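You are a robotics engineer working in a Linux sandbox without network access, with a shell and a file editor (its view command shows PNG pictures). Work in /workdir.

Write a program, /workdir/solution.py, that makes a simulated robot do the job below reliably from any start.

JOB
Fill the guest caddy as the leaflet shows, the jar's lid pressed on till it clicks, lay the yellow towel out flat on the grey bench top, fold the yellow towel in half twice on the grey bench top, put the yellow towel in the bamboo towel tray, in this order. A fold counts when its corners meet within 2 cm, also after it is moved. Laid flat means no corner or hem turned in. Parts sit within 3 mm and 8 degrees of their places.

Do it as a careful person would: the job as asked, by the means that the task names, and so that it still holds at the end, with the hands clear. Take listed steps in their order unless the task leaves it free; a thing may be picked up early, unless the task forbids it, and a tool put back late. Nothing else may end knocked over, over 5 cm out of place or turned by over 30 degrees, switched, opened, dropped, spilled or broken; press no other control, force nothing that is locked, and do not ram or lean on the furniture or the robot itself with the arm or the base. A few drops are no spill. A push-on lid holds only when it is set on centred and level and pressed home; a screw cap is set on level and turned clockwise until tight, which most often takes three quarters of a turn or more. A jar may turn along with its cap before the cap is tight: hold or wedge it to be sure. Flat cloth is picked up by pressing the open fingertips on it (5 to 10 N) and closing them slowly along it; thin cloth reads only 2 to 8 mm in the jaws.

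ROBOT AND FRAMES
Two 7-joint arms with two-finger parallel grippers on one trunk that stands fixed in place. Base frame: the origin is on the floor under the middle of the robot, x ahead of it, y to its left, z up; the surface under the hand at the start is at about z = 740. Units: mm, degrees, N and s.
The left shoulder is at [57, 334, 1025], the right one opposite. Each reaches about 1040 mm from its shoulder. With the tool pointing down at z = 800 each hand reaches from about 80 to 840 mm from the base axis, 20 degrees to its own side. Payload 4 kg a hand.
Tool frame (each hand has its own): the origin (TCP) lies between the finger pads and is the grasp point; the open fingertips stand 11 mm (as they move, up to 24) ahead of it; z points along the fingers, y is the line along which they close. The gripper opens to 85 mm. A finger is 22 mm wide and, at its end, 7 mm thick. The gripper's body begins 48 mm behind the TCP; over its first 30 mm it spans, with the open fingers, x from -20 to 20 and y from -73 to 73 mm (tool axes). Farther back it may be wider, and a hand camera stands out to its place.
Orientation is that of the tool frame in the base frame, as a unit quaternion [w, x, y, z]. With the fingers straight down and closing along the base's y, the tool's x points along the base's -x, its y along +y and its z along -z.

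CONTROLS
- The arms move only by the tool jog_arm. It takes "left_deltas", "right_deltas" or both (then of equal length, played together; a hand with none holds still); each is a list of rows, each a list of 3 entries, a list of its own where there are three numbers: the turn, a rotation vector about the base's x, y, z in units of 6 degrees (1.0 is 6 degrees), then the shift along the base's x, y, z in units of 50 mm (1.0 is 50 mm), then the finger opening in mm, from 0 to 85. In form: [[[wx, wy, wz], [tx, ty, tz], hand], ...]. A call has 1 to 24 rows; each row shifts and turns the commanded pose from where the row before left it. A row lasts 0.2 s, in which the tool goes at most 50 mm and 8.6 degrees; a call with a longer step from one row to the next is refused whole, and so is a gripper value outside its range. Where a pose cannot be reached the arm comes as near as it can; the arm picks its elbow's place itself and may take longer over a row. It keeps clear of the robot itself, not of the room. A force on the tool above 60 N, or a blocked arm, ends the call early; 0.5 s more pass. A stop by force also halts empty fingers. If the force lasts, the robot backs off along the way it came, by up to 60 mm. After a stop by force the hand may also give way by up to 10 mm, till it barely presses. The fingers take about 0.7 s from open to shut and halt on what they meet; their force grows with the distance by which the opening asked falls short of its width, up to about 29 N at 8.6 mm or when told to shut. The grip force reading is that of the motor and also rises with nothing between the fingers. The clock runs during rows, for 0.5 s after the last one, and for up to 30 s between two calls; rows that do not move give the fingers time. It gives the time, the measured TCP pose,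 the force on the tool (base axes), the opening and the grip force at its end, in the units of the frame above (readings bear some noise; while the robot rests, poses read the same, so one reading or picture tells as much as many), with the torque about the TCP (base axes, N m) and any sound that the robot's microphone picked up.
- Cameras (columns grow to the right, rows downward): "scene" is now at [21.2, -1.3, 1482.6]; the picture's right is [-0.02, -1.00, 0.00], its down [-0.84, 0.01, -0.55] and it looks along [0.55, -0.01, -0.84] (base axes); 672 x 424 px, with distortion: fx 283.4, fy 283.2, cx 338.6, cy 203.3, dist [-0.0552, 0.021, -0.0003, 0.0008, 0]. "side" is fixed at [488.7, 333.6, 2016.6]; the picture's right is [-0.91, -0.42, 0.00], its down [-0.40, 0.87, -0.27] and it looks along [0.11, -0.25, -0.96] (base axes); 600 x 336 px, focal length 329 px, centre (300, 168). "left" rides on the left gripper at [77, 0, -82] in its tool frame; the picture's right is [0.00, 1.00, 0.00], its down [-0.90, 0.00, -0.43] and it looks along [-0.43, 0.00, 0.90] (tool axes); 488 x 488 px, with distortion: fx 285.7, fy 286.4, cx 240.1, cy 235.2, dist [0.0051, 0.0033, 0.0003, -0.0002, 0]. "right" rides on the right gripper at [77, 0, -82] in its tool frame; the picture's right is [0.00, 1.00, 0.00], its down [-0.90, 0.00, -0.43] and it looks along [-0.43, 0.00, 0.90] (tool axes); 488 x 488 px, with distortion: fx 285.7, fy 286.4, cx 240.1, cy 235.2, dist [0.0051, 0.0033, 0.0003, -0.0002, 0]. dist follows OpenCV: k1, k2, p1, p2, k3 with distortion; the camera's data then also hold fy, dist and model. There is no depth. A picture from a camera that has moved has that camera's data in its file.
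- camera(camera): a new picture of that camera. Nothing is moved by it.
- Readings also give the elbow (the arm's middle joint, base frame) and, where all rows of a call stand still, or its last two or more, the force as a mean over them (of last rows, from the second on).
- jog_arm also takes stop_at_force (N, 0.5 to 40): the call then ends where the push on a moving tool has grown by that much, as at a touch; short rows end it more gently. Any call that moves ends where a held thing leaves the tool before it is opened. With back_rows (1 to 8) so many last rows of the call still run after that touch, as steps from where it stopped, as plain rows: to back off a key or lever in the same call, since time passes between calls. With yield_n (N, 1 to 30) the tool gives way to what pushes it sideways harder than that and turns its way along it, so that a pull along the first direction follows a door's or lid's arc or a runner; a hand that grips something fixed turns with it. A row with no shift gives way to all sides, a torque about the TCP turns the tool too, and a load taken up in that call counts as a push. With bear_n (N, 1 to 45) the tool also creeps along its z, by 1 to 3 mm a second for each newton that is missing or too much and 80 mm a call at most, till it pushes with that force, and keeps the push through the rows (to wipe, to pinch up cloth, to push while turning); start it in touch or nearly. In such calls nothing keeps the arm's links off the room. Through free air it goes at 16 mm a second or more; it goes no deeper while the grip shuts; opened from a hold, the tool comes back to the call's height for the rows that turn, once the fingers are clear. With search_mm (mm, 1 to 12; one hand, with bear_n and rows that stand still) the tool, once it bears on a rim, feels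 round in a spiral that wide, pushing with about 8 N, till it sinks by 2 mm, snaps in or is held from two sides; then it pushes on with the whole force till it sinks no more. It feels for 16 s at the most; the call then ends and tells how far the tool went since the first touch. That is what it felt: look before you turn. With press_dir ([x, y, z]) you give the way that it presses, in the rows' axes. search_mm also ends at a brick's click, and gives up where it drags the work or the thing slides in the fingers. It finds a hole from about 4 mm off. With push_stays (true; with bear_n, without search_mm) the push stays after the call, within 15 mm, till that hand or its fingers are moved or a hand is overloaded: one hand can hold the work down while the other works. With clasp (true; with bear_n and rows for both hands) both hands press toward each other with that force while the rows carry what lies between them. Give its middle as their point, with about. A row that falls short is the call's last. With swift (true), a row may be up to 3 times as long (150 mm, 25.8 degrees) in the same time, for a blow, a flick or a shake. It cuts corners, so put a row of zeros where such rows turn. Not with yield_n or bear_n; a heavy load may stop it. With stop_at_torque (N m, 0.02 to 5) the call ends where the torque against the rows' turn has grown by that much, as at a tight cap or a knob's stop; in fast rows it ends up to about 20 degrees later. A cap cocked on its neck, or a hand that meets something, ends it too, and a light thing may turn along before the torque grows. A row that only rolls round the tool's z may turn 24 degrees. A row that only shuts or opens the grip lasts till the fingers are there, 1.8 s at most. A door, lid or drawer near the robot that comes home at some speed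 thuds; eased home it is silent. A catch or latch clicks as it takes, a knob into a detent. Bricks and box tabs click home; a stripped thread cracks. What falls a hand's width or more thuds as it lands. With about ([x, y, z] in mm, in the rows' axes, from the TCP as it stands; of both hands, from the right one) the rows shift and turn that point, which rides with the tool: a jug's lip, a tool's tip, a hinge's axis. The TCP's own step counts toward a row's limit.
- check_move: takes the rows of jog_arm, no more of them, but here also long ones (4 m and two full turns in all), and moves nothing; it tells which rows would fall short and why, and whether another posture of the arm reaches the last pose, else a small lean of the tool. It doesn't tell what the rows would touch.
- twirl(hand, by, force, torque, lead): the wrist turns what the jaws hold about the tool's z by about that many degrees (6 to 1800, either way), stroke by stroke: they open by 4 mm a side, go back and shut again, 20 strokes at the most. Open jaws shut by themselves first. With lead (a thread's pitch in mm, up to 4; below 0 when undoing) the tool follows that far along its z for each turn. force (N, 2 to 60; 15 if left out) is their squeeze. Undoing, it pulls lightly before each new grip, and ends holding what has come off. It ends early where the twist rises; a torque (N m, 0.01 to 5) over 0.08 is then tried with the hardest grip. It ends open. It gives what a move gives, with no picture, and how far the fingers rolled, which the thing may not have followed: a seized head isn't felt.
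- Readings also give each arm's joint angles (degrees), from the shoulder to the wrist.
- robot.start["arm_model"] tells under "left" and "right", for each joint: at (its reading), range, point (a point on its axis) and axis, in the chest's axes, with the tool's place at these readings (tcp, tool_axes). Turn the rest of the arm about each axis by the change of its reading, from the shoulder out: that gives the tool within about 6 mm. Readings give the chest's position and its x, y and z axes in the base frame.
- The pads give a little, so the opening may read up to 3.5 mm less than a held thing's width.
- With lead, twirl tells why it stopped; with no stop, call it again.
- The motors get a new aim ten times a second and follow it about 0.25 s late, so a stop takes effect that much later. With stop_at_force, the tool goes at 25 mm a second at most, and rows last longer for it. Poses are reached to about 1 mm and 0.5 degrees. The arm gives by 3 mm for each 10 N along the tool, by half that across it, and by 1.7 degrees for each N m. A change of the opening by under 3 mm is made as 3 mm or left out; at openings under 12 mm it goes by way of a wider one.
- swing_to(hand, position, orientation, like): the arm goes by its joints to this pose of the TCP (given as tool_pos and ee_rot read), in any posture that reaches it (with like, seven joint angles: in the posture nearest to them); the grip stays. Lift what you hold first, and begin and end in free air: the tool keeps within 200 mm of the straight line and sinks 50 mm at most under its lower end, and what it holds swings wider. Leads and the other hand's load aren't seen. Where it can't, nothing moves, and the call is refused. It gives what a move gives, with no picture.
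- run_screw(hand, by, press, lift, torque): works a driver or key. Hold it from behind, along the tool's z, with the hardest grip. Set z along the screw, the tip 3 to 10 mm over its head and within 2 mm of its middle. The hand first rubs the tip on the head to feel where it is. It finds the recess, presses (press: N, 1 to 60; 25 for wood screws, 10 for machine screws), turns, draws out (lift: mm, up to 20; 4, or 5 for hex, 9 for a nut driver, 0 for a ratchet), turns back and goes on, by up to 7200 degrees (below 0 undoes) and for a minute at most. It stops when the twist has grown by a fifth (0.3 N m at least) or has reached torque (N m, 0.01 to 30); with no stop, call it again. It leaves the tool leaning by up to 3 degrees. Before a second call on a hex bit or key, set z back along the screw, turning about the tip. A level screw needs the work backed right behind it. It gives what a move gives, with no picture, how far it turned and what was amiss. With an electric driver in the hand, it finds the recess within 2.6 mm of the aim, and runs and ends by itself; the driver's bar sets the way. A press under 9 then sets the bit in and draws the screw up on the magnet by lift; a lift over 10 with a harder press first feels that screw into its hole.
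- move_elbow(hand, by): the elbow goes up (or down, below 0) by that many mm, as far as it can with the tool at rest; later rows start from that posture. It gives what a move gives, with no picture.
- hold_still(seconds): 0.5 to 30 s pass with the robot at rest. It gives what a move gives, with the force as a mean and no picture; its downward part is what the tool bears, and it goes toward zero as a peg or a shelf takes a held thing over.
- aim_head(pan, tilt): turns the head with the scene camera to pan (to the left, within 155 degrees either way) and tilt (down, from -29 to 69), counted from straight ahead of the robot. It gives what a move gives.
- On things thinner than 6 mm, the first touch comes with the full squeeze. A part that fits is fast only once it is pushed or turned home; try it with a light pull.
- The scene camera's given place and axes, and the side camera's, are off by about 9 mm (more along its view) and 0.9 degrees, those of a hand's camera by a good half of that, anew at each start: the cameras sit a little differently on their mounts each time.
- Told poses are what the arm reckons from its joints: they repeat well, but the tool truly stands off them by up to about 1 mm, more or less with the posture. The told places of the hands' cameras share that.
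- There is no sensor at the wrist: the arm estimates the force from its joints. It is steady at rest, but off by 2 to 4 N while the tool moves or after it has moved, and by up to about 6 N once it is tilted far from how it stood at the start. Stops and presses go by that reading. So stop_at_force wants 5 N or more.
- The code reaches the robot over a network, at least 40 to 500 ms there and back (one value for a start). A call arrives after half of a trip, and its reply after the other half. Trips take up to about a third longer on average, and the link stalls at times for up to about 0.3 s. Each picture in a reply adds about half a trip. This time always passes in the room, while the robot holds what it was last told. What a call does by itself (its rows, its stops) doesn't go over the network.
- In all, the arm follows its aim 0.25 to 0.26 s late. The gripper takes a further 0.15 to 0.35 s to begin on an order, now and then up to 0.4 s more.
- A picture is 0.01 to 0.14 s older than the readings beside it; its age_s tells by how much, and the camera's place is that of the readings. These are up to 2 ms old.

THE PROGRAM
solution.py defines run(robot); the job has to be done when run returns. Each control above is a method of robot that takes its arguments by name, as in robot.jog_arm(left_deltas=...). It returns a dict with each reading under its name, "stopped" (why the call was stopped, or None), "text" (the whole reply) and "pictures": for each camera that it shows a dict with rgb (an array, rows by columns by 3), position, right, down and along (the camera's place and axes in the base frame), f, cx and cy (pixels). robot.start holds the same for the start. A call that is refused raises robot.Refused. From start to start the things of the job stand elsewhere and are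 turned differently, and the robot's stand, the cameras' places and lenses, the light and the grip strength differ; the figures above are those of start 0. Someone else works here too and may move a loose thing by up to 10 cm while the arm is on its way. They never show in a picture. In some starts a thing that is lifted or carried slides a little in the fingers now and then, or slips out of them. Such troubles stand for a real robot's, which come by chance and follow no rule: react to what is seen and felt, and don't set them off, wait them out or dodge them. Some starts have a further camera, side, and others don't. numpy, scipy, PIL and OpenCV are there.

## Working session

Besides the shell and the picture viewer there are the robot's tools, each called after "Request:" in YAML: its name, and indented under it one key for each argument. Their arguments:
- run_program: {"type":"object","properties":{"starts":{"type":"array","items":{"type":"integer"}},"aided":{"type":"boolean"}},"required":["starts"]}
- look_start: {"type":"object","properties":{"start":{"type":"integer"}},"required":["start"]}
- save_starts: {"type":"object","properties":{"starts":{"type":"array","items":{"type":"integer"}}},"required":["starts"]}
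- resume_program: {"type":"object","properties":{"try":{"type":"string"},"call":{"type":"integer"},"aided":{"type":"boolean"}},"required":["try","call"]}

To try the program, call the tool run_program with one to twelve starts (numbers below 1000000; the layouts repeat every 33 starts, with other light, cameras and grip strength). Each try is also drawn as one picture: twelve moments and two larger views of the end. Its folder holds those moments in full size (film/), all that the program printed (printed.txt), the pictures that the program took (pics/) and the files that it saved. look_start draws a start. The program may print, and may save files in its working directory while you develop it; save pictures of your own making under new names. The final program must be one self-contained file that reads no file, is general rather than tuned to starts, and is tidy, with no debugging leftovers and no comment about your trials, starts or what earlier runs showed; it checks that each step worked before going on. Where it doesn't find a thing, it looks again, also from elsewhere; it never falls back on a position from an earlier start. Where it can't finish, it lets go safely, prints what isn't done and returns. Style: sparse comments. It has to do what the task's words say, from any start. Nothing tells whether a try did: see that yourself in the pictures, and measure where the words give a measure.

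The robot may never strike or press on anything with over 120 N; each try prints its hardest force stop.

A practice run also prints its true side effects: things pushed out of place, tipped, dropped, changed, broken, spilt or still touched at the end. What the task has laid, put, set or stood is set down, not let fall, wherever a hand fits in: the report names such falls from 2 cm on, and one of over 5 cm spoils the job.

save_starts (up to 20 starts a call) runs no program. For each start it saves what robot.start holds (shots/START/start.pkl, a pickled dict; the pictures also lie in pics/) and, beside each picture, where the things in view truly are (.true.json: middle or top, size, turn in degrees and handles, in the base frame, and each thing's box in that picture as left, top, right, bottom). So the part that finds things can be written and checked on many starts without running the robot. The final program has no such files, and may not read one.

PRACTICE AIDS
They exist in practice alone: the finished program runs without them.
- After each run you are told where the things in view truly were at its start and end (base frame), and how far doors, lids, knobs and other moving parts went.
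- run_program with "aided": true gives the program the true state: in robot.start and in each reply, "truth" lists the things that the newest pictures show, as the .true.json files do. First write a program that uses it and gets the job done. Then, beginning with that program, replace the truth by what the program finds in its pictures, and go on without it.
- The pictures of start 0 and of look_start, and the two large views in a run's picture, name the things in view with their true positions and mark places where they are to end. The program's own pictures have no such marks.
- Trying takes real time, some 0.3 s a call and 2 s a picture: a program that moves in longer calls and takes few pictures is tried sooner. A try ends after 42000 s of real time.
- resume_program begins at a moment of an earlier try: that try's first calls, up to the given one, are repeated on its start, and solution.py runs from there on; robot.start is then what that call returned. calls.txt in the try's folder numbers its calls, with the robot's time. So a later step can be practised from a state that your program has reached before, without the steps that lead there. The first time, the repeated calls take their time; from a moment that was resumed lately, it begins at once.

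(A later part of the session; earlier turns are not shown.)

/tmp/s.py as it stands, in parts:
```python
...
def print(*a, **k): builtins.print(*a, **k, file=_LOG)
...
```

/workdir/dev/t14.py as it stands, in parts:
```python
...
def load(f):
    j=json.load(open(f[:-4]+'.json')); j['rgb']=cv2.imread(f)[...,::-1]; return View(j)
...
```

```bash
cd /workdir/dev; cat x12.py; echo ------; cat x13.py; echo -----; cat x14.py; echo ------; cat dev_common.py; echo -----; cat x3.py; echo ----; cat x9.py
```

```text
SHOW_TOWEL=True
def corners(): return np.array(TRUTH['yellow towel']['own_corners'],float)[:,:2]
def fold(w,P,goals,tops,back,brush=True):
    rig=w.rig
    def at(st): return lambda hold:[Spot(goals[hold.hand]+a*toward(hold.pinch.along)[:2],tops[hold.hand]+h,hold.pinch.along) for a,h in st]
    def path(hold):
        pinch=hold.pinch; start=pinch.p+22*toward(pinch.along)[:2]; run=at([(-back,0)])(hold)[0].p-start; n=norm(run)+30
        return [Spot(start+t*run,tops[hold.hand]+10+lift*n,pinch.along) for t,lift in ((0.04,0.08),(0.38,0.37),(0.6,0.37),(0.92,0.1),(1,0))]+at([(15,10)])(hold)
    w.pinch(P,path,10); w.carry(path,slice(3),step=25); w.carry(path,slice(3,5),step=20)
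    rig.picture('right')
    rig.play({h:[(h.pose,30)] for h in P})
    w.carry(at([(5-back,45)]))
    for h in P: rig.picture(h.name)
    if brush:
        for h in P: h.grip=0
        w.carry(at([(-112,45),(-112,30),(-112,1.5)]),step=20)
        w.carry(at([(-80,1.5),(-58,19),(-42,21),(-18,9),(8,6),(14,60)]),step=9)
        for h in P: rig.picture(h.name)
    w.holds.clear()
def transfer(w,c,g,P,fin):
    rig=w.rig; R=rig.right; u=toward(33)[:2]; a=toward(P.along)
    off=P.p-c+(P.opening/2-4)*a[:2]
    path=lambda hold:[Spot(o+off+a*u,h,P.along) for o,a,h in ((c,25,80),(c,100,180),(c,150,260),(g,175,260),(g,185,205),(g,110,135),(g,5,50),*fin(g))]
    w.pinch({R:P},path,10); rig.picture('right')
    w.carry(path,slice(3),step=20); rig.wait(1); rig.picture('scene')
    w.carry(path,slice(3,5),step=25); rig.wait(1)
    w.carry(path,slice(5,7),step=15); rig.picture('right')
    w.carry(path,slice(7,None),step=8); rig.picture('right')
    R.stay(3,bear_n=6,press_dir=[0,0,-1])
    rig.play({R:[(R.pose.shifted(-a*t*24),16+48*t) for t in np.linspace(0,1,8)]},bear_n=6,press_dir=[0,0,-1]); rig.picture('right')
    R.shift(-vec(u,0)*20,step=6,bear_n=6,press_dir=[0,0,-1])
    w.withdraw(R); rig.picture('right')
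@guarded
def run(robot):
    rig=Rig(robot); b=rig.bench=truth_bench(robot); L,R=rig.hands
    w=TowelWork(rig,b.middle-170); mock='V' in os.environ; x,y=X[:2],Y[:2]
    c=np.array([[685,-21],[687,-315],[289,-322],[288,-27.]])
    u=unit(c[1]-c[0]); v=unit(c[3]-c[0])
    fold(w,{L:hem_pinch(c[0],v,u),R:hem_pinch(c[1],v,-u)},{L:c[3]+19*u+3*x,R:c[2]-2*u+3*x},{L:12,R:12},57)
    d=corners() if not mock else c[[3,2,2,3]]; print('FOLD1',d[0]-d[3],d[1]-d[2])
    if max(norm(d[0]-d[3]),norm(d[1]-d[2]))>19: return
    w.park(L); l,r=vec((d[0]+d[3])[0]/2,d[3][1]),vec((d[1]+d[2])[0]/2,d[2][1])
    fold(w,{R:Pinch(l-26*y+15*x,-90,6,64,5),L:Pinch(l-24*y+172*x,-90,6,64,5)},{R:r+15*x,L:r+172*x},{R:24,L:34},69,False)
    w.withdraw(L,R); w.park(L)
    if not mock: w.survey(R,vec(400,-240),-60,230); d=corners(); print('FOLD2',(d-d[2]).tolist())
    c=d.mean(0) if not mock else vec(300,-320)
    transfer(w,c,vec(530,-518),Pinch(c+26*toward(40)[:2],40,6,64,5,1),lambda g:[(g,5,36),(g,25,16)])
    if not mock: w.survey(R,vec(610,-450),-60,230); d=corners(); print('FOLD3',(d-d[2]).tolist())
------
SHOW_TOWEL=True
def corners(): return np.array(TRUTH['yellow towel']['own_corners'],float)[:,:2]
def fold(w,P,goals,tops,back,brush=True):
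    rig=w.rig
    def at(st): return lambda hold:[Spot(goals[hold.hand]+a*toward(hold.pinch.along)[:2],tops[hold.hand]+h,hold.pinch.along) for a,h in st]
    def path(hold):
        pinch=hold.pinch; start=pinch.p+22*toward(pinch.along)[:2]; run=at([(-back,0)])(hold)[0].p-start; n=norm(run)+30
        return [Spot(start+t*run,tops[hold.hand]+10+lift*n,pinch.along) for t,lift in ((0.04,0.08),(0.38,0.37),(0.6,0.37),(0.92,0.1),(1,0))]+at([(15,10)])(hold)
    w.pinch(P,path,10); w.carry(path,slice(3),step=25); w.carry(path,slice(3,5),step=20)
    rig.picture('right')
    rig.play({h:[(h.pose,30)] for h in P})
    w.carry(at([(5-back,45)]))
    for h in P: rig.picture(h.name)
    if brush:
        for h in P: h.grip=0
        w.carry(at([(-112,45),(-112,30),(-112,1.5)]),step=20)
        w.carry(at([(-80,1.5),(-58,19),(-42,21),(-18,9),(8,6),(14,60)]),step=9)
        for h in P: rig.picture(h.name)
    w.holds.clear()
def transfer(w,c,g,P,fin):
    rig=w.rig; R=rig.right; u=toward(33)[:2]; a=toward(P.along)
    off=P.p-c+(P.opening/2-4)*a[:2]
    path=lambda hold:[Spot(o+off+a*u,h,P.along) for o,a,h in ((c,25,80),(c,100,180),(c,150,260),(g,175,260),(g,185,205),(g,110,135),(g,5,50),*fin(g))]
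    w.pinch({R:P},path,10); rig.picture('right')
    w.carry(path,slice(3),step=20); rig.wait(1); rig.picture('scene')
    w.carry(path,slice(3,5),step=25); rig.wait(1)
    w.carry(path,slice(5,7),step=15); rig.picture('right')
    w.carry(path,slice(7,None),step=8); rig.picture('right')
    rig.play({R:[(R.pose.shifted(-a*t*24),16+48*t) for t in np.linspace(0,1,6)]}); rig.picture('right')
    w.withdraw(R); rig.picture('right')
@guarded
def run(robot):
    rig=Rig(robot); b=rig.bench=truth_bench(robot); L,R=rig.hands
    w=TowelWork(rig,b.middle-170); mock='V' in os.environ; x,y=X[:2],Y[:2]
    d=np.array([[291,-39],[292,-328],[294,-322],[297,-27.]]); l,r=vec(294,-39),vec(293,-322)
    fold(w,{R:Pinch(vec(296,-27)-33*y+13*x,-90,4,56,2),L:Pinch(vec(294,-29)-31*y+172*x,-90,4,56,2)},{R:r+15*x,L:r+172*x},{R:24,L:34},64,False)
    w.withdraw(L,R); w.park(L)
    if not mock: w.survey(R,vec(400,-240),-60,230); d=corners(); print('FOLD2',(d-d[2]).tolist())
    c=d.mean(0) if not mock else vec(300,-320)
    transfer(w,c,vec(530,-518),Pinch(c+26*toward(40)[:2],40,6,64,5,1),lambda g:[(g,0,36),(g,8,20)])
    if not mock: w.survey(R,vec(610,-450),-60,230); d=corners(); print('FOLD3',(d-d[2]).tolist())
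-----
SHOW_TOWEL=True
def corners(): return np.array(TRUTH['yellow towel']['own_corners'],float)[:,:2]
@guarded
def run(robot):
    rig=Rig(robot); b=rig.bench=truth_bench(robot); L,R=rig.hands
    w=TowelWork(rig,b.middle-170); mock='V' in os.environ; x,y=X[:2],Y[:2]
    l,r=vec(294,-27),vec(293,-322)
    P={R:Pinch(l-24*y+15*x,-90,6,64,5),L:Pinch(l-24*y+172*x,-90,6,64,5)}; goals={R:r+15*x,L:r+172*x}; tops={R:24,L:34}; back=69; T={R:-55,L:0}
    def at(st): return lambda hold:[Spot(goals[hold.hand]+a*toward(hold.pinch.along)[:2],tops[hold.hand]+h,hold.pinch.along,t*T[hold.hand]) for a,h,t in st]
    def path(hold):
        pinch=hold.pinch; start=pinch.p+22*toward(pinch.along)[:2]; run=at([(-back,0,0)])(hold)[0].p-start; n=norm(run)+30
        return [Spot(start+t*run,tops[hold.hand]+10+lift*n,pinch.along,k*T[hold.hand]) for t,lift,k in ((0.04,0.08,0),(0.38,0.37,0.3),(0.6,0.37,0.7),(0.92,0.1,1),(1,-0.04,1),(1,0,0))]
    w.pinch(P,path,10); rig.picture('right'); w.carry(path,slice(3),step=25); w.carry(path,slice(3,5),step=20)
    rig.picture('right')
    w.carry(path,slice(5,6),step=20)
    rig.picture('right')
    rig.play({h:[(h.pose,30)] for h in P})
    w.carry(at([(5-back,45,0)]))
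    rig.picture('right')
    if not mock: d=corners(); print('FOLD2',(d-d[2]).tolist())
------

np.set_printoptions(precision=1, suppress=True, linewidth=200, legacy='1.25')
import os, pickle, builtins, traceback
_LOG = open('log.txt', 'w', buffering=1) if 'runs' in os.getcwd() else None
def print(*a, **k): builtins.print(*a, **k, file=_LOG)
START = int(os.environ.get('N') or (os.getcwd().split('start')[-1].split('_')[0] if 'start' in os.getcwd() else 0))
def resumed(robot):
    if 'arm_model' not in robot.start:
        first = pickle.load(open(f'/workdir/shots/{START % 33}/start.pkl', 'rb'))
        robot.start = {**first, **robot.start, 'resumed': True}
    import glob, json
    for f in glob.glob(f'/workdir/shots/{START % 33}/pics/*.true.json'):
        for t in json.load(open(f))['things']: TRUTH[t['name']] = t
def guarded(f):
    def run(robot):
        resumed(robot)
        try: f(robot)
        except Exception:
            print(traceback.format_exc()); builtins.print(traceback.format_exc()[-200:])
    return run
_call = Rig.call
TRUTH = {}
import time as _time
_T0 = _time.time(); print('wall clock', _T0)
def _predict(h, rows):
    p, q, big = h.pose, h.joints, 0
    for w, t, g in rows:
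        p = Pose(p.p + 50 * np.array(t), turn(w, 6) @ p.R)
        n = h.chain.settle(q, p, 6)[0]; big = max(big, np.abs(n - q).max()); q = n
    return q, big
def _logged(self, control, **a):
    pred = {h: _predict(h, a[h.name + '_deltas']) for h in self.hands if h.name + '_deltas' in a}
    r = _call(self, control, **a)
    for h, (q, big) in pred.items():
        if not r['stopped'] and np.abs(q - h.joints).max() > 6: print('   ELBOW?', h.name, 'predicted', q.round(), 'step', round(big, 1))
    self.n = getattr(self, 'n', 0) + 1
    for t in r.get('truth', []): TRUTH[t['name']] = t
    if control == 'camera':
        t = TRUTH.get('yellow towel')
        print(f'#{self.n} camera', a['camera'], (str(t['own_corners']).replace('.0',''), t['lies_open'], t['top_z']) if t and SHOW_TOWEL else '')
    else:
        hs = [h for h in self.hands if h.name + '_deltas' in a or a.get('hand') == h.name] or self.hands
        o = {k: v for k, v in a.items() if k not in ('left_deltas', 'right_deltas', 'position', 'orientation', 'like', 'hand')}
        extra = {k: v for k, v in r.items() if not k.startswith(('left_', 'right_', 'chest', 'head', 'truth', 'pictures', 'text', 'time_s', 'stopped')) and 'joints allow' not in k}
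        print(f'#{self.n} {control[:5]} t={r["time_s"]} w={_time.time()-_T0:.0f}', o or '', *[f'{h.name[0]} {h.pose.p} j{np.round(h.joints).astype(int)} F{h.force} o{h.opening}' for h in hs], (r['stopped'] or '')[:110], extra or '')
    return r
Rig.call = _logged
SHOW_TOWEL = False
def truth_bench(robot):
    for t in robot.start.get('truth', []): TRUTH[t['name']] = t
    b = TRUTH['grey bench top']['top']
    return Bench(b[0] - 390, b[1] + 570, 740.0)
def note(view, o):
    print('   outline area %.0f' % o.area, 'blind %.2f' % o.blind.mean(), *['%s a%d s%d/%d' % (c.p.round(), c.angle, norm(c.sides[0]), norm(c.sides[1])) for c in o.corners])

NAMES={'green bottle':'green shampoo bottle','yellow bottle':'yellow conditioner bottle','blue bottle':'blue shower gel bottle','pink bottle':'pink body milk bottle','jar':'cotton pad jar','tumbler':'white tumbler','soap dish':'guest soap dish','soap':'lavender soap bar','lid':'wooden jar lid','caddy':'walnut guest caddy','towel tray':'bamboo towel tray'}
def report(what, *a):
    a=list(a)
    if a and isinstance(a[0],Shape):
        sh,s=a[:2]; t=TRUTH.get(NAMES[sh.name],{}); c=s.pose.apply(sh.size*Z/2)
        a[:2]=[sh.name,c,'yaw %.1f'%s.pose.yaw if sh.period else '','q %.2f %.2f %.2f'%tuple(s[1:]),'err',c-vec(t.get('centre',t.get('top',[0,0,0]))),'tilt',t.get('tilt'),'|']
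    print('  >',what,*a)
-----
import os
def nearest(o,p): return min(o.corners,key=lambda c:norm(c.p-p)+abs(c.angle-90))
def run(robot):
    N=int(os.environ.get('N') or os.getcwd().split('start')[-1]) if 'start' in os.getcwd() or os.environ.get('N') else 0
    print('variant',N%3,os.getcwd())
    rig=Rig(robot); b=rig.bench=truth_bench(robot); L,R=rig.hands
    w=TowelWork(rig,b.middle-170)
    if b.room(L.pose.p)<120: L.shift(Y*(b.room(L.pose.p)-120))
    w.park(L)
    o=w.survey(R,w.at(420,-130),-60,380)
    c=max(o.corners,key=lambda c:norm(c.p-o.middle)-2*abs(c.angle-90))
    w.trail(c,vec(TRUTH['walnut guest caddy']['centre'][:2])); rig.picture('scene')
    o=w.survey(L,w.at(170,-70),70,330)
    A=w.holds[R].place; c=max(o.corners,key=lambda c:norm(c.p-A)); print('length',norm(c.p-A))
    w.open_up(c); rig.picture('scene'); w.release(R)
    o=w.survey(R,w.at(220,-190),-60,400); rig.picture('scene')
    C=w.holds[L].place; c=nearest(o,C+[240,-155]); print('peak',c.p,norm(c.p-C))
    w.lay_flat({R:c}); w.park(L)
    o=w.survey(R,w.at(260,-165),-90,460); rig.picture('scene')
    k=[nearest(o,w.at(x,y)) for x in (70,470) for y in (-15,-315)]
    if o.area<105000: return
    w.fold({L:(k[0],k[2]),R:(k[1],k[3])},3,15,N%3); w.park(L)
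    o=w.survey(R,w.at(370,-165),-60,330); rig.picture('scene')
    k=[nearest(o,w.at(x,y)) for x in (270,470) for y in (-15,-315)]
    w.fold({R:(k[2],k[3]),L:(k[0],k[1])},8,15,N%3); w.park(L)
    o=w.survey(R,w.at(370,-240),-60,250); rig.picture('scene')
----
SHOW_TOWEL=True
def corners(): return np.array(TRUTH['yellow towel']['own_corners'],float)[:,:2]
@guarded
def run(robot):
    rig=Rig(robot); b=rig.bench=truth_bench(robot); L,R=rig.hands
    w=TowelWork(rig,b.middle-170)
    c=np.array([[685,-29],[714,-322],[324,-359],[295,-66.]])
    u=unit(c[2]-c[3]); v=unit(c[0]-c[3])
    w.drag({L:(c[3]+22*u+22*v,vec(262,-55)),R:(c[2]-22*u+22*v,vec(262,-305))}); rig.picture('scene')
    c=corners() if 'V' not in os.environ else np.array([[632,-33],[632,-327],[240,-327],[240,-33.]])
    u=unit(c[2]-c[3]); v=unit(c[0]-c[3])
    w.drag({L:(c[0]+22*u-22*v,vec(665,-42)),R:(c[1]-22*u-22*v,vec(665,-292))}); rig.picture('scene')
```

```bash
cd /workdir/dev; cat old_p50.py; echo -----; cat mock.py; cat build.sh g.sh lg.sh strip.py
```

```text
# ---------------------------------------------------------------- handling the towel

PINCH_OPENING = 36.0
TWISTS = {180: 0, 0: 1, 135: 3, -135: 3, 45: 3.5, -45: 3.5, 90: 4, -90: 4}
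LEANS = {0: 0, 18: 1.5, -18: 1.5}
Spot = namedtuple("Spot", "p height inward")


class Hold:
    """How a hand pinches a corner: how far in, and how it is turned against the corner's middle line."""

    def __init__(self, hand, corner, twist, lean, thickness):
        self.hand, self.twist, self.lean = hand, twist, lean
        self.depth = np.clip((35 if twist % 180 else 28) / np.tan(np.radians(corner.angle / 2)), 26, 60)
        self.aside = 0
        if FOLD and twist % 90:
            closing = 1 if twist % 180 == 45 else -1
            self.depth, self.aside = 30, -closing * 11
        self.down = self.pose(Spot(corner.p, thickness + 6, heading(corner.inward)), level=True)

    def offset(self, inward):
        return (self.depth * toward(inward) + self.aside * toward(inward + 90))[:2]

    def pose(self, spot, level=False):
        """The tool's pose with the corner at a spot."""
        R = facing(spot.inward + self.twist, self.lean)
        tips = vec(spot.p + self.offset(spot.inward), self.hand.rig.bench.z + spot.height)
        pose = self.hand.eased(Pose(tips - 24 * R[:, 2], R), R[:, 1] if level else None)
        return pose.shifted(Z * (11 * abs(pose.R[2, 0]) + (PINCH_OPENING / 2 + 7) * abs(pose.R[2, 1])))

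    @property
    def place(self):
        return self.hand.pose.apply([0, 0, 24])[:2]

FOLD = False
class TowelWork:
    def __init__(self, rig, lane):
        self.rig, self.bench, self.lane = rig, rig.bench, lane
        self.holds = {}

    def at(self, x, y):
        return vec(self.bench.front + x, self.bench.middle + y)

    def park(self, hand):
        place = vec(self.bench.front + 170, self.bench.middle + hand.side * 360, self.bench.z + 280)
        hand.travel(hand.eased(Pose(place, facing(hand.side * 80))))

    def survey(self, hand, centre, yaw, height=430):
        eye = vec(centre, self.bench.z + height) - 15 * toward(yaw)
        hand.travel(hand.eased(Pose(eye, facing(yaw, -8))))
        view = hand.look()
        outline = Outline([view], self.bench, self.bench.z + 3)
        note(view, outline)
        return outline

    def plan(self, corners, path, thickness, twists):
        """Holds for the corners that let the hands follow the path, which gives the spots for a hold."""
        @functools.cache
        def option(hand, twist, lean):
            if hand not in corners:
                hold, q = self.holds[hand], hand.joints
                poses = [hand.pose, hand.pose, *map(hold.pose, path(hold))]
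                strain = min(hand.strain(hand.chain.follow(q, poses)), 9)
            else:
                hold = Hold(hand, corners[hand], twist, lean, thickness)
                poses = [hold.down.shifted(100 * Z), hold.down, *map(hold.pose, path(hold))]
                strain, q, _ = hand.route(poses[0], poses[1:], heed=len(corners) == 1)
            return strain, hold, poses, strain < 10 and [hand.chain.body(q) for q in hand.chain.stations(q, poses)]

        hands = [hand for hand in self.rig.hands[::-1] if hand in corners or hand in self.holds]
        choices = itertools.product(*[[((twist, lean), twists[hand][twist] + LEANS[lean])
                                       for twist in twists[hand] for lean in LEANS] if hand in corners else [((0, 0), 0)]
                                      for hand in hands])
        best, chosen = np.inf, None
        for choice in sorted(choices, key=lambda choice: sum(cost for _, cost in choice)):
            cost = sum(cost for _, cost in choice)
            if cost + 1.5 * len(hands) >= best:
                break
            options = [option(hand, *manner) for hand, (manner, _) in zip(hands, choice)]
            if all(bodies for *_, bodies in options):
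                gap = min(map(apart, options[0][3], options[1][3])) if len(hands) == 2 else np.inf
                cost += sum(strain for strain, *_ in options) + max(0, 30 - gap) / 5
                if gap > 12 and cost < best:
                    best, chosen = cost, [(hold, poses) for _, hold, poses, _ in options if hold.hand in corners]
        if chosen is None:
            raise Trouble("the towel cannot be taken there")
        print('   plan', round(best, 1), [(h.hand.name, int(h.twist), h.lean) for h, _ in chosen])
        return chosen

    def pinch(self, corners, path, thickness=3.0, twists=None, force=7):
        chosen = self.plan(corners, path, thickness, twists or dict.fromkeys(corners, TWISTS))
        for hold, poses in chosen:
            hold.hand.travel(poses[0], poses[1:], grip=PINCH_OPENING)
            self.holds[hold.hand] = hold
        self.rig.move({hold.hand: [hold.down] for hold, _ in chosen}, step=30)
        openings = [PINCH_OPENING, *np.linspace(PINCH_OPENING, 0, 8)[1:], 0]
        self.rig.play({hand: [(hand.pose, opening) for opening in openings] for hand in corners},
                      bear_n=force, press_dir=[0, 0, -1])
        if min(hand.opening for hand in corners) < 2.2:
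            raise Trouble("the pinch caught no cloth")

    def carry(self, path, part=slice(None), step=35, **options):
        self.rig.move({hand: [hold.pose(spot) for spot in path(hold)[part]] for hand, hold in self.holds.items()},
                      step=step, **options)

    def release(self, *hands):
        self.rig.play({hand: [(hand.pose, PINCH_OPENING)] for hand in hands})
        self.rig.move({hand: [hand.pose.shifted(100 * Z)] for hand in hands})
        for hand in hands:
            self.holds.pop(hand, None)

    def shake(self, by, times=2):
        self.rig.play({hand: [(hand.pose.shifted(sign * by), 0) for sign in [1, -1] * times + [0]]
                       for hand in self.holds}, swift=True)

    def abreast(self, stations, y, inward):
        """A path for corners side by side; inward is the left one's, and the right one's mirrors it."""
        return lambda hold: [Spot(vec(self.bench.front + x, y + hold.hand.side * span / 2), height,
                                  hold.hand.side * inward) for x, height, span in stations]

    def trail(self, corner, caddy):
        """Lifts the towel by one corner and lays it down in a line behind the right hand."""
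        end = self.at(100, -470)
        lines = [unit(self.at(x, 0) - end) for x in range(150, 400, 20)]
        along = max(lines, key=lambda u: min(norm(end + 540 * u - caddy), 190) - u[0])
        way = [Spot(corner.p, 150, heading(corner.inward))]
        way += [Spot(end + along * run, height, heading(along)) for run, height in ((520, 500), (275, 255), (30, 25), (0, 12))]
        self.pinch({self.rig.right: corner}, lambda hold: way)
        self.carry(lambda hold: way[:2], step=40)
        self.rig.wait(1)
        self.carry(lambda hold: way[2:])

    def open_up(self, tip):
        """With one corner held, takes the opposite one and lays the diagonal so that the other two show."""
        left, right = self.rig.hands
        span, y = np.hypot(TOWEL_SHORT, TOWEL_LONG) - 12, self.bench.middle - 175
        path = self.abreast([(220, 200, span - 20), (280, 310, span - 15), (280, 310, span), (350, 270, span), (230, 150, span),
                             (100, 35, span), (70, 14, span)], y, -90)
        self.pinch({left: tip}, path)
        self.carry(path, slice(2))
        self.rig.picture("scene")
        self.carry(self.abreast([(280, 310, span + 50)], y, -90), step=3, stop_at_force=5)
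        print("span", norm(self.holds[left].place - self.holds[right].place), [h.depth for h in self.holds.values()])
        self.carry(path, slice(2, 3))
        self.shake(45 * Z)
        self.rig.picture("scene")
        self.carry(path, slice(3, 4))
        self.rig.wait(1)
        self.carry(path, slice(4, None), step=25)

    def lay_flat(self, corners):
        """Hangs the towel by a short hem and lays it down away from the robot."""
        span = TOWEL_SHORT - 4
        path = self.abreast([(190, 200, span - 20), (110, 420, span - 15), (80, 400, span), (130, 330, span),
                             (420, 50, span), (472, 12, span)], self.lane, -135)
        self.pinch(corners, path)
        self.carry(path, slice(2))
        self.rig.picture("scene")
        self.carry(self.abreast([(110, 420, span + 50)], self.lane, -135), step=3, stop_at_force=5)
        print("span", norm(self.holds[self.rig.left].place - self.holds[self.rig.right].place), [h.depth for h in self.holds.values()])
        self.carry(path, slice(2, 3))
        self.rig.wait(1)
        self.rig.picture("scene")
        self.carry(path, slice(3, None), step=25)
        self.release(*self.rig.hands)

    def fold(self, pairs, thickness, short, style):
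        """Brings a corner in each hand over onto its partner."""
        def path(hold):
            corner, partner = pairs[hold.hand]
            inward, across = heading(corner.inward), unit(partner.p - corner.p)
            reach = norm(partner.p - corner.p) - 2 * hold.offset(inward) @ across - short
            return [Spot(corner.p + t * reach * across, 2 * thickness + 8 + reach * lift, inward)
                    for t, lift in ((0.08, 0.12), (0.38, 0.4), (0.58, 0.4), (0.9, 0.12), (1, 0))]

        global FOLD
        FOLD = True
        twists = {}
        for hand, (corner, partner) in pairs.items():
            t = 45 * np.sign(wrap(heading(partner.p - corner.p) - heading(corner.inward)))
            t = [0, t, -t][style]
            twists[hand] = {wrap(t + 180): 0, t: 1}
        self.pinch({hand: pair[0] for hand, pair in pairs.items()}, path, thickness, twists)
        self.carry(path, slice(3), step=25)
        self.rig.picture("scene")
        self.carry(path, slice(3, None), step=20)
        self.rig.picture("scene")
        self.release(*pairs)
-----
import pickle,json,glob,sys,time
class Mock:
    class Refused(Exception): pass
    def __init__(s,i,ns):
        s.ns=ns; s.start=pickle.load(open(f'/workdir/shots/{i}/start.pkl','rb')); T={}
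        for f in glob.glob(f'/workdir/shots/{i}/pics/*.true.json'):
            for t in json.load(open(f))['things']: T[t['name']]=t
        s.start['truth']=list(T.values()); np=ns['np']
        s.st={k:v for k,v in s.start.items() if k not in('arm_model','pictures')}
        s.ch={h:ns['Chain'](s.start['arm_model'][h],np.array(s.start['chest position'])) for h in('left','right')}
        s.q={h:np.array(s.start['arm_model'][h]['at']) for h in s.ch}
    def rep(s):
        for h in s.ch:
            p=s.ch[h].forward(s.q[h])[0]; x,y,z,w=s.ns['Rotation'].from_matrix(p.R).as_quat()
            s.st.update({h+'_tool_pos':list(p.p),h+'_ee_rot':[w,x,y,z],h+'_joint angles':list(s.q[h])})
        s.st['text']=''; return dict(s.st,pictures={})
    def jog_arm(s,**k):
        np=s.ns['np']
        for h in s.ch:
            rows=k.get(h+'_deltas')
            if not rows: continue
            assert len(rows)<=24
            p=s.ch[h].forward(s.q[h])[0]; worst=99
            for w,t,g in rows:
                k3=3 if k.get('swift') else 1; assert np.linalg.norm(w)*6<=8.6*k3 and np.linalg.norm(t)<=1.0001*k3
                p=s.ns['Pose'](p.p+50*np.array(t),s.ns['turn'](w,6)@p.R)
                s.q[h],e=s.ch[h].settle(s.q[h],p,10); worst=min(worst,s.ch[h].margin(s.q[h]) if e<3 else -99)
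            if worst<3: print('   !!!!! LIMIT',h,worst)
            s.st[h+'_opening']=max(g,3.5)
        gap=s.ns['apart'](*[s.ch[h].body(s.q[h]) for h in s.ch])
        if gap<25: print('   !!!!! ARMS',round(gap))
        return s.rep()
    def swing_to(s,hand,position,orientation,like):
        s.q[hand]=s.ns['np'].array(like); return s.rep()
    def hold_still(s,seconds): return s.rep()
    def camera(s,camera): return {'pictures':{camera:s.start['pictures'][camera]},'stopped':None,'text':''}
if __name__=='__main__':
    ns={}; exec(compile(open(sys.argv[2] if len(sys.argv)>2 else '/workdir/solution.py').read(),'solution.py','exec'),ns)
    t=time.time(); ns['run'](Mock(int(sys.argv[1]),ns)); print(time.time()-t)
#!/bin/bash
# build.sh EXPERIMENT : parts + dev logging + experiment
cd /workdir; cat dev/p[1-8][0-9]_*.py dev/dev_common.py dev/$1 > solution.py
#!/bin/bash
# g.sh RUNPREFIX REGEX [width]
cd /workdir/runs; for d in $1*; do grep -E "$2" $d/log.txt | sed -e 's/  */ /g' -e 's/\[ /[/g' -e "s/^/${d##*start}:/" | cut -c1-${3:-160}; done
#!/bin/bash
# lg.sh RUNDIR [regex] : short view of a log
grep -E "${2:-FOLD|bear_n|stopped|ELBOW|Trouble|Error|camera scene|outline|plan}" $1/log.txt | sed -e 's/j\[[^]]*\]//g' -e "s/{'bear_n.*-1\]}//" -e 's/  */ /g' | cut -c1-${3:-200}
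import cv2,numpy as np,glob,sys
# strip.py cols rundir first last : pictures of a run in one sheet
cols=int(sys.argv[1]); fs=[f for f in sorted(glob.glob(sys.argv[2]+'/pics/*.png')) if not f.split('/')[-1].startswith('000')][int(sys.argv[3]):int(sys.argv[4]) or None]
ims=[]
for f in fs:
    im=cv2.imread(f); im=im[50:290,300:540] if 'scene' in f else im[30:400,60:430]
    im=cv2.resize(im,(300,300),interpolation=cv2.INTER_CUBIC); cv2.putText(im,f.split('/')[-1][:-4],(3,12),0,.45,(0,0,255)); ims.append(im)
while len(ims)%cols: ims.append(ims[0]*0)
cv2.imwrite('/workdir/v/a.png',np.vstack([np.hstack(ims[i:i+cols]) for i in range(0,len(ims),cols)]))
```

```bash
cd /workdir; ls runs; cat dev/x10.py; echo ----; cat dev/x11.py; ls runs/022*; ls runs/022*/pics; dev/lg.sh runs/022_start11
```

```text
003_start0
004_start0
005_start0
006_start0
007_start0
007_start1
007_start2
008_start0
008_start1
008_start10
008_start11
008_start2
008_start3
008_start4
008_start5
008_start6
008_start7
008_start8
008_start9
009_start11
010_start11
011_start11
012_start11
013_start11
014_start11
015_start11
016_start11
017_start33
017_start34
017_start35
017_start36
017_start37
017_start38
017_start39
017_start40
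017_start41
017_start42
017_start49
017_start63
018_start11
019_start11
020_start11
021_start11
022_start11
023_start11
024_start11
025_start11
026_start11
027_start11
028_start11
029_start11
030_start11
031_start11
SHOW_TOWEL=True
def corners(): return np.array(TRUTH['yellow towel']['own_corners'],float)[:,:2]
def fold(w,P,goals,tops):
    rig=w.rig
    def at(st): return lambda hold:[Spot(goals[hold.hand]+a*toward(hold.pinch.along)[:2],tops[hold.hand]+h,hold.pinch.along) for a,h in st]
    def path(hold):
        pinch=hold.pinch; start=pinch.p+22*toward(pinch.along)[:2]; run=at([(-57,0)])(hold)[0].p-start; n=norm(run)+30
        return [Spot(start+t*run,tops[hold.hand]+10+lift*n,pinch.along) for t,lift in ((0.04,0.08),(0.38,0.37),(0.6,0.37),(0.92,0.1),(1,0))]+at([(15,10)])(hold)
    w.pinch(P,path,10); w.carry(path,slice(3),step=25); w.carry(path,slice(3,5),step=20)
    rig.picture('right')
    rig.play({h:[(h.pose,30)] for h in P})
    w.carry(at([(-52,45)]))
    for h in P: rig.picture(h.name)
    for h in P: h.grip=0
    w.carry(at([(-112,45),(-112,30),(-112,1.5)]),step=20)
    w.carry(at([(-80,1.5),(-58,19),(-42,21),(-18,9),(8,6),(14,60)]),step=9)
    for h in P: rig.picture(h.name)
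    w.holds.clear()
@guarded
def run(robot):
    rig=Rig(robot); b=rig.bench=truth_bench(robot); L,R=rig.hands
    w=TowelWork(rig,b.middle-170); mock='V' in os.environ; x,y=X[:2],Y[:2]
    c=np.array([[685,-21],[687,-315],[289,-322],[288,-27.]])
    u=unit(c[1]-c[0]); v=unit(c[3]-c[0])
    fold(w,{L:hem_pinch(c[0],v,u),R:hem_pinch(c[1],v,-u)},{L:c[3]+12*u,R:c[2]-12*u},{L:12,R:12})
    d=corners() if not mock else c[[3,2,2,3]]; print('FOLD1',d[0]-d[3],d[1]-d[2])
    if max(norm(d[0]-d[3]),norm(d[1]-d[2]))>14: return
    w.park(L); l,r=(d[0]+d[3])/2,(d[1]+d[2])/2
    fold(w,{R:Pinch(l-24*y+15*x,-90,6,64,5),L:Pinch(l-24*y+172*x,-90,6,64,5)},{R:r+15*x,L:r+172*x},{R:24,L:34})
    w.park(L)
    if not mock: w.survey(R,vec(400,-240),-60,230); d=corners(); print('FOLD2',(d-d[1]).tolist())
----
SHOW_TOWEL=True
def corners(): return np.array(TRUTH['yellow towel']['own_corners'],float)[:,:2]
@guarded
def run(robot):
    rig=Rig(robot); b=rig.bench=truth_bench(robot); L,R=rig.hands
    w=TowelWork(rig,b.middle-170); mock='V' in os.environ; x,y=X[:2],Y[:2]
    u=toward(33)[:2]; c=vec(301,-314); g=vec(530,-518)
    P=Pinch(c+49*u,36,6,64,0,1); off=P.p-c+28*toward(P.along)[:2]
    path=lambda hold:[Spot(o+off+a*u,h,P.along) for o,a,h in ((c,25,80),(c,100,180),(c,150,250),(g,175,250),(g,185,190),(g,110,125),(g,25,40),(g,0,16))]
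    w.pinch({R:P},path,10); rig.picture('right')
    w.carry(path,slice(3),step=20); rig.wait(1); rig.picture('scene')
    w.carry(path,slice(3,5),step=25); rig.wait(1); rig.picture('scene')
    w.carry(path,slice(5,None),step=15); rig.picture('scene'); rig.picture('right')
    R.stay(3,bear_n=6,press_dir=[0,0,-1])
    rig.play({R:[(R.pose.shifted(-toward(P.along)*t*24),16+48*t) for t in np.linspace(0,1,8)]},bear_n=6,press_dir=[0,0,-1]); rig.picture('right')
    w.withdraw(R); rig.picture('right')
    if not mock: w.survey(R,vec(610,-450),-60,230); d=corners(); print('FOLD2',(d-d[1]).tolist())
calls.txt
film
film.png
log.txt
pics
printed.txt
solution.py
081_scene.json
081_scene.png
090_scene.json
090_scene.png
092_scene.json
092_scene.png
096_left.json
096_left.png
097_right.json
097_right.png
098_scene.json
098_scene.png
107_left.json
107_left.png
108_right.json
108_right.png
110_right.json
110_right.png
117_right.json
117_right.png
 plan 0.9 [('right', -90, 0), ('left', 90, 0)]
#4 jog_a t=151.6 w=180 l [487.1 -37.2 767.5] F[-0.2 -1.5 8.1] o6.0 r [ 489.1 -306.5 768.3] F[-0.8 -1.6 7.8] o5.5 
#7 camera scene ('[[317, -14, 769], [313, -312, 767], [307, -316, 768], [288, -27, 772]]', 0.1, 965.0)
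#9 camera scene ('[[312, -16, 743], [314, -315, 743], [298, -317, 743], [299, -24, 755]]', 0.21, 904.0)
#15 camera scene ('[[316, -16, 743], [316, -315, 743], [302, -318, 745], [303, -23, 756]]', 0.52, 774.0)
FOLD1 [-13. -7.] [-14. -3.]
 plan 4.2 [('right', 90, 0), ('left', -90, 16)]
#19 jog_a t=181.5 w=377 l [ 484. -152.7 770.3] F[-1.3 0.4 9.8] o7.7 r [ 328.4 -149.1 771. ] F[ 1.2 1.5 10.5] o7.9 
 outline area 32831 blind 0.20 [ 512. -277.] a91 s55/125 [ 511. -122.] a101 s179/33 [ 331. -107.] a104 s16/179 [ 300. -140.] a134 s134/24
FOLD2 [[-16.0, -6.0], [0.0, 0.0], [-14.0, -12.0], [-27.0, -17.0]]
```

```bash
cd /workdir; tail -32 runs/022_start11/solution.py; python3 dev/strip.py 4 runs/022_start11 0 0
```

```text
    return Bench(b[0] - 390, b[1] + 570, 740.0)
def note(view, o):
    print('   outline area %.0f' % o.area, 'blind %.2f' % o.blind.mean(), *['%s a%d s%d/%d' % (c.p.round(), c.angle, norm(c.sides[0]), norm(c.sides[1])) for c in o.corners])

NAMES={'green bottle':'green shampoo bottle','yellow bottle':'yellow conditioner bottle','blue bottle':'blue shower gel bottle','pink bottle':'pink body milk bottle','jar':'cotton pad jar','tumbler':'white tumbler','soap dish':'guest soap dish','soap':'lavender soap bar','lid':'wooden jar lid','caddy':'walnut guest caddy','towel tray':'bamboo towel tray'}
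def report(what, *a):
    a=list(a)
    if a and isinstance(a[0],Shape):
        sh,s=a[:2]; t=TRUTH.get(NAMES[sh.name],{}); c=s.pose.apply(sh.size*Z/2)
        a[:2]=[sh.name,c,'yaw %.1f'%s.pose.yaw if sh.period else '','q %.2f %.2f %.2f'%tuple(s[1:]),'err',c-vec(t.get('centre',t.get('top',[0,0,0]))),'tilt',t.get('tilt'),'|']
    print('  >',what,*a)
SHOW_TOWEL=True
def corners(): return np.array(TRUTH['yellow towel']['own_corners'],float)[:,:2]
@guarded
def run(robot):
    rig=Rig(robot); b=rig.bench=truth_bench(robot); L,R=rig.hands
    w=TowelWork(rig,b.middle-170); mock='V' in os.environ; x,y=X[:2],Y[:2]
    c=np.array([[685,-21],[687,-315],[289,-322],[288,-27.]])
    P={L:Pinch((c[0]+c[3])/2-12*y,0,3,60,0,0),R:Pinch((c[1]+c[2])/2+12*y,0,3,60,0,0)}
    st=[(440,120),(300,215),(300,195),(320,160),(365,150),(450,65),(482,24)]
    path=lambda hold:[Spot(vec(xx,-172+hold.hand.side*135),h,0) for xx,h in st]
    w.pinch(P,path); w.carry(path,slice(2),step=30); rig.wait(1); rig.picture('scene'); w.carry(path,slice(2,5),step=15); rig.picture('scene')
    w.carry(path,slice(5,None),step=20); w.release(L,R,opening=60)
    rig.picture('left'); rig.picture('right'); rig.picture('scene')
    d=corners() if not mock else np.array([[310,-25],[310,-320],[310,-320],[310,-25.]]); print('FOLD1',d[3]-d[0],d[2]-d[1])
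    l,r=(d[0]+d[3])/2,(d[1]+d[2])/2; m=l+(r-l)*4/9
    P={R:Pinch(m+17*x,-90,6,64,0,0),L:Pinch(m+168*x,-90,6,64,0,0)}
    st=[(-140,100),(-90,185),(-90,165),(-108,130),(-135,118),(-195,55),(-222,30)]
    path=lambda hold:[Spot(vec(hold.pinch.p[0],yy),h,-90) for yy,h in st]
    w.pinch(P,path,10); w.carry(path,slice(2),step=30); rig.wait(1); rig.picture('left'); rig.picture('right'); w.carry(path,slice(2,5),step=15); rig.picture('right')
    w.carry(path,slice(5,None),step=20); w.release(L,R,opening=60)
    w.park(L); w.survey(R,vec(400,-160),-60,230); d=corners(); print('FOLD2',(d-d[1]).tolist())
```

View /workdir/v/a.png

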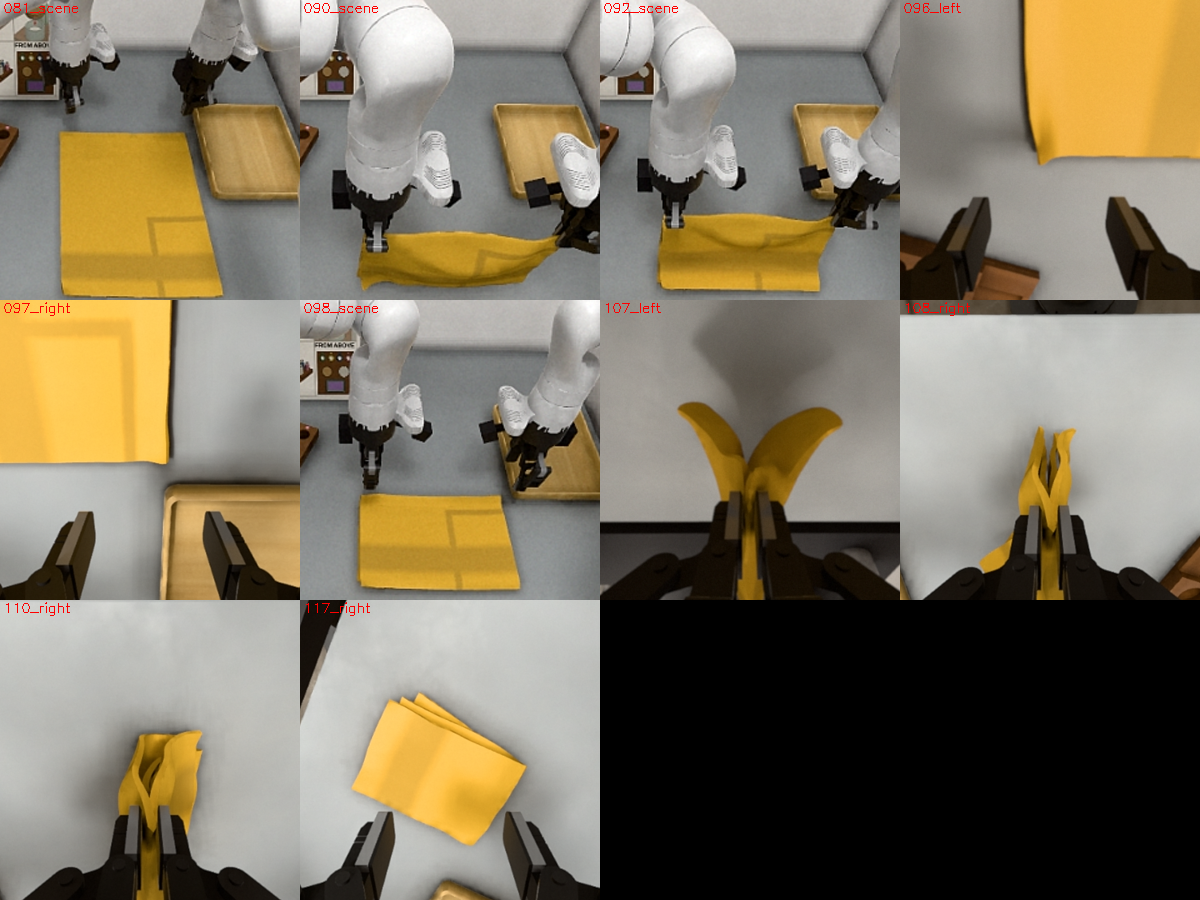

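```bash
cd /workdir; for r in 023 024 025 026 027 028 029 030 031; do echo == $r; grep -E "FOLD" runs/${r}_start11/log.txt; done; echo; grep -E "camera" runs/028_start11/log.txt | cut -c1-140; echo;  grep -E "camera" runs/027_start11/log.txt | cut -c1-140; python3 - <<'E'
import json,glob
for f in glob.glob('/workdir/shots/11/pics/*scene*.true.json'):
    for t in json.load(open(f))['things']:
        if 'towel' in t['name']: print(t)
E
```

```text
== 023
FOLD tilt [ 1.   0.  -0.3] [ 0.9  0.  -0.4]
FOLD1 [-36.  -1.] [-25.   3.]
== 024
FOLD1 [-5. -3.] [-8.  6.]
FOLD2 [[5.0, -32.0], [0.0, 0.0], [8.0, -6.0], [8.0, -12.0]]
== 025
FOLD2 [[4.0, -32.0], [0.0, 0.0], [8.0, -5.0], [6.0, -11.0]]
== 026
FOLD2 [[-52.0, -13.0], [0.0, 0.0], [39.0, -3.0], [-42.0, 18.0]]
== 027
FOLD2 [[4.0, -25.0], [0.0, 0.0], [90.0, 26.0], [0.0, -16.0]]
== 028
FOLD1 [ -6. -12.] [-2. -6.]
FOLD2 [[-1.0, -5.0], [-2.0, -6.0], [0.0, 0.0], [0.0, 13.0]]
FOLD3 [[2.0, -3.0], [22.0, 14.0], [0.0, 0.0], [1.0, 11.0]]
== 029
FOLD2 [[2.0, 96.0], [-2.0, -6.0], [0.0, 0.0], [140.0, 165.0]]
FOLD3 [[-40.0, -239.0], [56.0, -121.0], [0.0, 0.0], [283.0, -66.0]]
== 030
FOLD2 [[-1.0, -28.0], [-2.0, -6.0], [0.0, 0.0], [-6.0, -5.0]]
FOLD3 [[-52.0, -207.0], [-50.0, -190.0], [0.0, 0.0], [-61.0, -180.0]]
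== 031
FOLD2 [[-4.0, -5.0], [-2.0, -6.0], [0.0, 0.0], [-7.0, 33.0]]

#8 camera right ('[[364, -36, 753], [362, -330, 752], [294, -322, 743], [298, -28, 754]]', 0.51, 776.0)
#11 camera left ('[[364, -35, 757], [356, -330, 762], [294, -323, 743], [298, -28, 754]]', 0.51, 774.0)
#12 camera right ('[[364, -35, 757], [356, -330, 762], [294, -323, 743], [298, -28, 754]]', 0.51, 774.0)
#15 camera left ('[[291, -39, 748], [292, -328, 751], [294, -322, 743], [297, -27, 750]]', 0.51, 759.0)
#16 camera right ('[[291, -39, 748], [292, -328, 751], [294, -322, 743], [297, -27, 750]]', 0.51, 759.0)
#25 camera right ('[[297, -253, 808], [293, -316, 751], [295, -310, 743], [312, -250, 801]]', 0.26, 819.0)
#28 camera right ('[[294, -315, 757], [293, -316, 751], [295, -310, 743], [295, -297, 760]]', 0.26, 777.0)
#29 camera left ('[[294, -315, 757], [293, -316, 751], [295, -310, 743], [295, -297, 760]]', 0.26, 777.0)
#33 camera right ('[[294, -315, 757], [293, -316, 751], [295, -310, 743], [295, -297, 760]]', 0.26, 777.0)
#38 camera right ('[[333, -282, 753], [334, -280, 749], [327, -279, 746], [327, -273, 772]]', 0.24, 783.0)
#41 camera scene ('[[460, -197, 1000], [460, -196, 996], [454, -196, 992], [452, -185, 1018]]', 0.14, 1028.0)
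#45 camera right ('[[574, -485, 795], [574, -484, 790], [567, -485, 786], [566, -473, 812]]', 0.24, 823.0)
#47 camera right ('[[591, -475, 763], [591, -475, 759], [584, -475, 755], [583, -464, 781]]', 0.25, 791.0)
#50 camera right ('[[559, -502, 764], [577, -486, 754], [555, -501, 749], [559, -489, 774]]', 0.27, 779.0)
#53 camera right ('[[541, -514, 764], [561, -497, 754], [539, -511, 749], [540, -500, 774]]', 0.27, 780.0)
#55 camera right ('[[541, -514, 764], [561, -497, 754], [539, -511, 749], [540, -500, 774]]', 0.27, 780.0)

#5 camera right ('[[341, -311, 745], [337, -282, 743], [346, -285, 741], [342, -295, 755]]', 0.23, 782.0)
#8 camera scene ('[[483, -225, 962], [477, -206, 956], [497, -218, 947], [478, -214, 977]]', 0.13, 1022.0)
#11 camera scene ('[[741, -411, 904], [734, -391, 898], [755, -404, 889], [735, -400, 919]]', 0.13, 964.0)
#13 camera scene ('[[580, -512, 749], [574, -491, 749], [634, -481, 748], [579, -499, 756]]', 0.22, 798.0)
#14 camera right ('[[580, -512, 749], [574, -491, 749], [634, -481, 748], [579, -499, 756]]', 0.22, 798.0)
#17 camera right ('[[548, -531, 750], [543, -506, 751], [632, -479, 748], [543, -521, 757]]', 0.26, 783.0)
#19 camera right ('[[545, -530, 749], [541, -505, 751], [631, -479, 749], [541, -521, 756]]', 0.26, 781.0)
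#21 camera right ('[[545, -530, 749], [541, -505, 751], [631, -479, 749], [541, -521, 756]]', 0.26, 781.0)
{'name': 'yellow towel', 'centre': [622.0, -98.0, 762.0], 'corners': [[620.0, 9.0, 768.0], [489.0, -192.0, 744.0], [533.0, -208.0, 743.0], [731.0, -78.0, 743.0]], 'top_z': 801.0, 'own_corners': [[636.0, 6.0, 743.0], [538.0, -87.0, 754.0], [489.0, -192.0, 744.0], [680.0, -18.0, 766.0]], 'lies_open': 0.25, 'box': [337, 142, 419, 213]}
{'name': 'bamboo towel tray', 'top': [630.0, -450.0, 746.0], 'size': [196.0, 246.0], 'yaw': -90.0}
```

```bash
cd /workdir; python3 dev/strip.py 5 runs/028_start11 6 0
```

```text
(no output)
```

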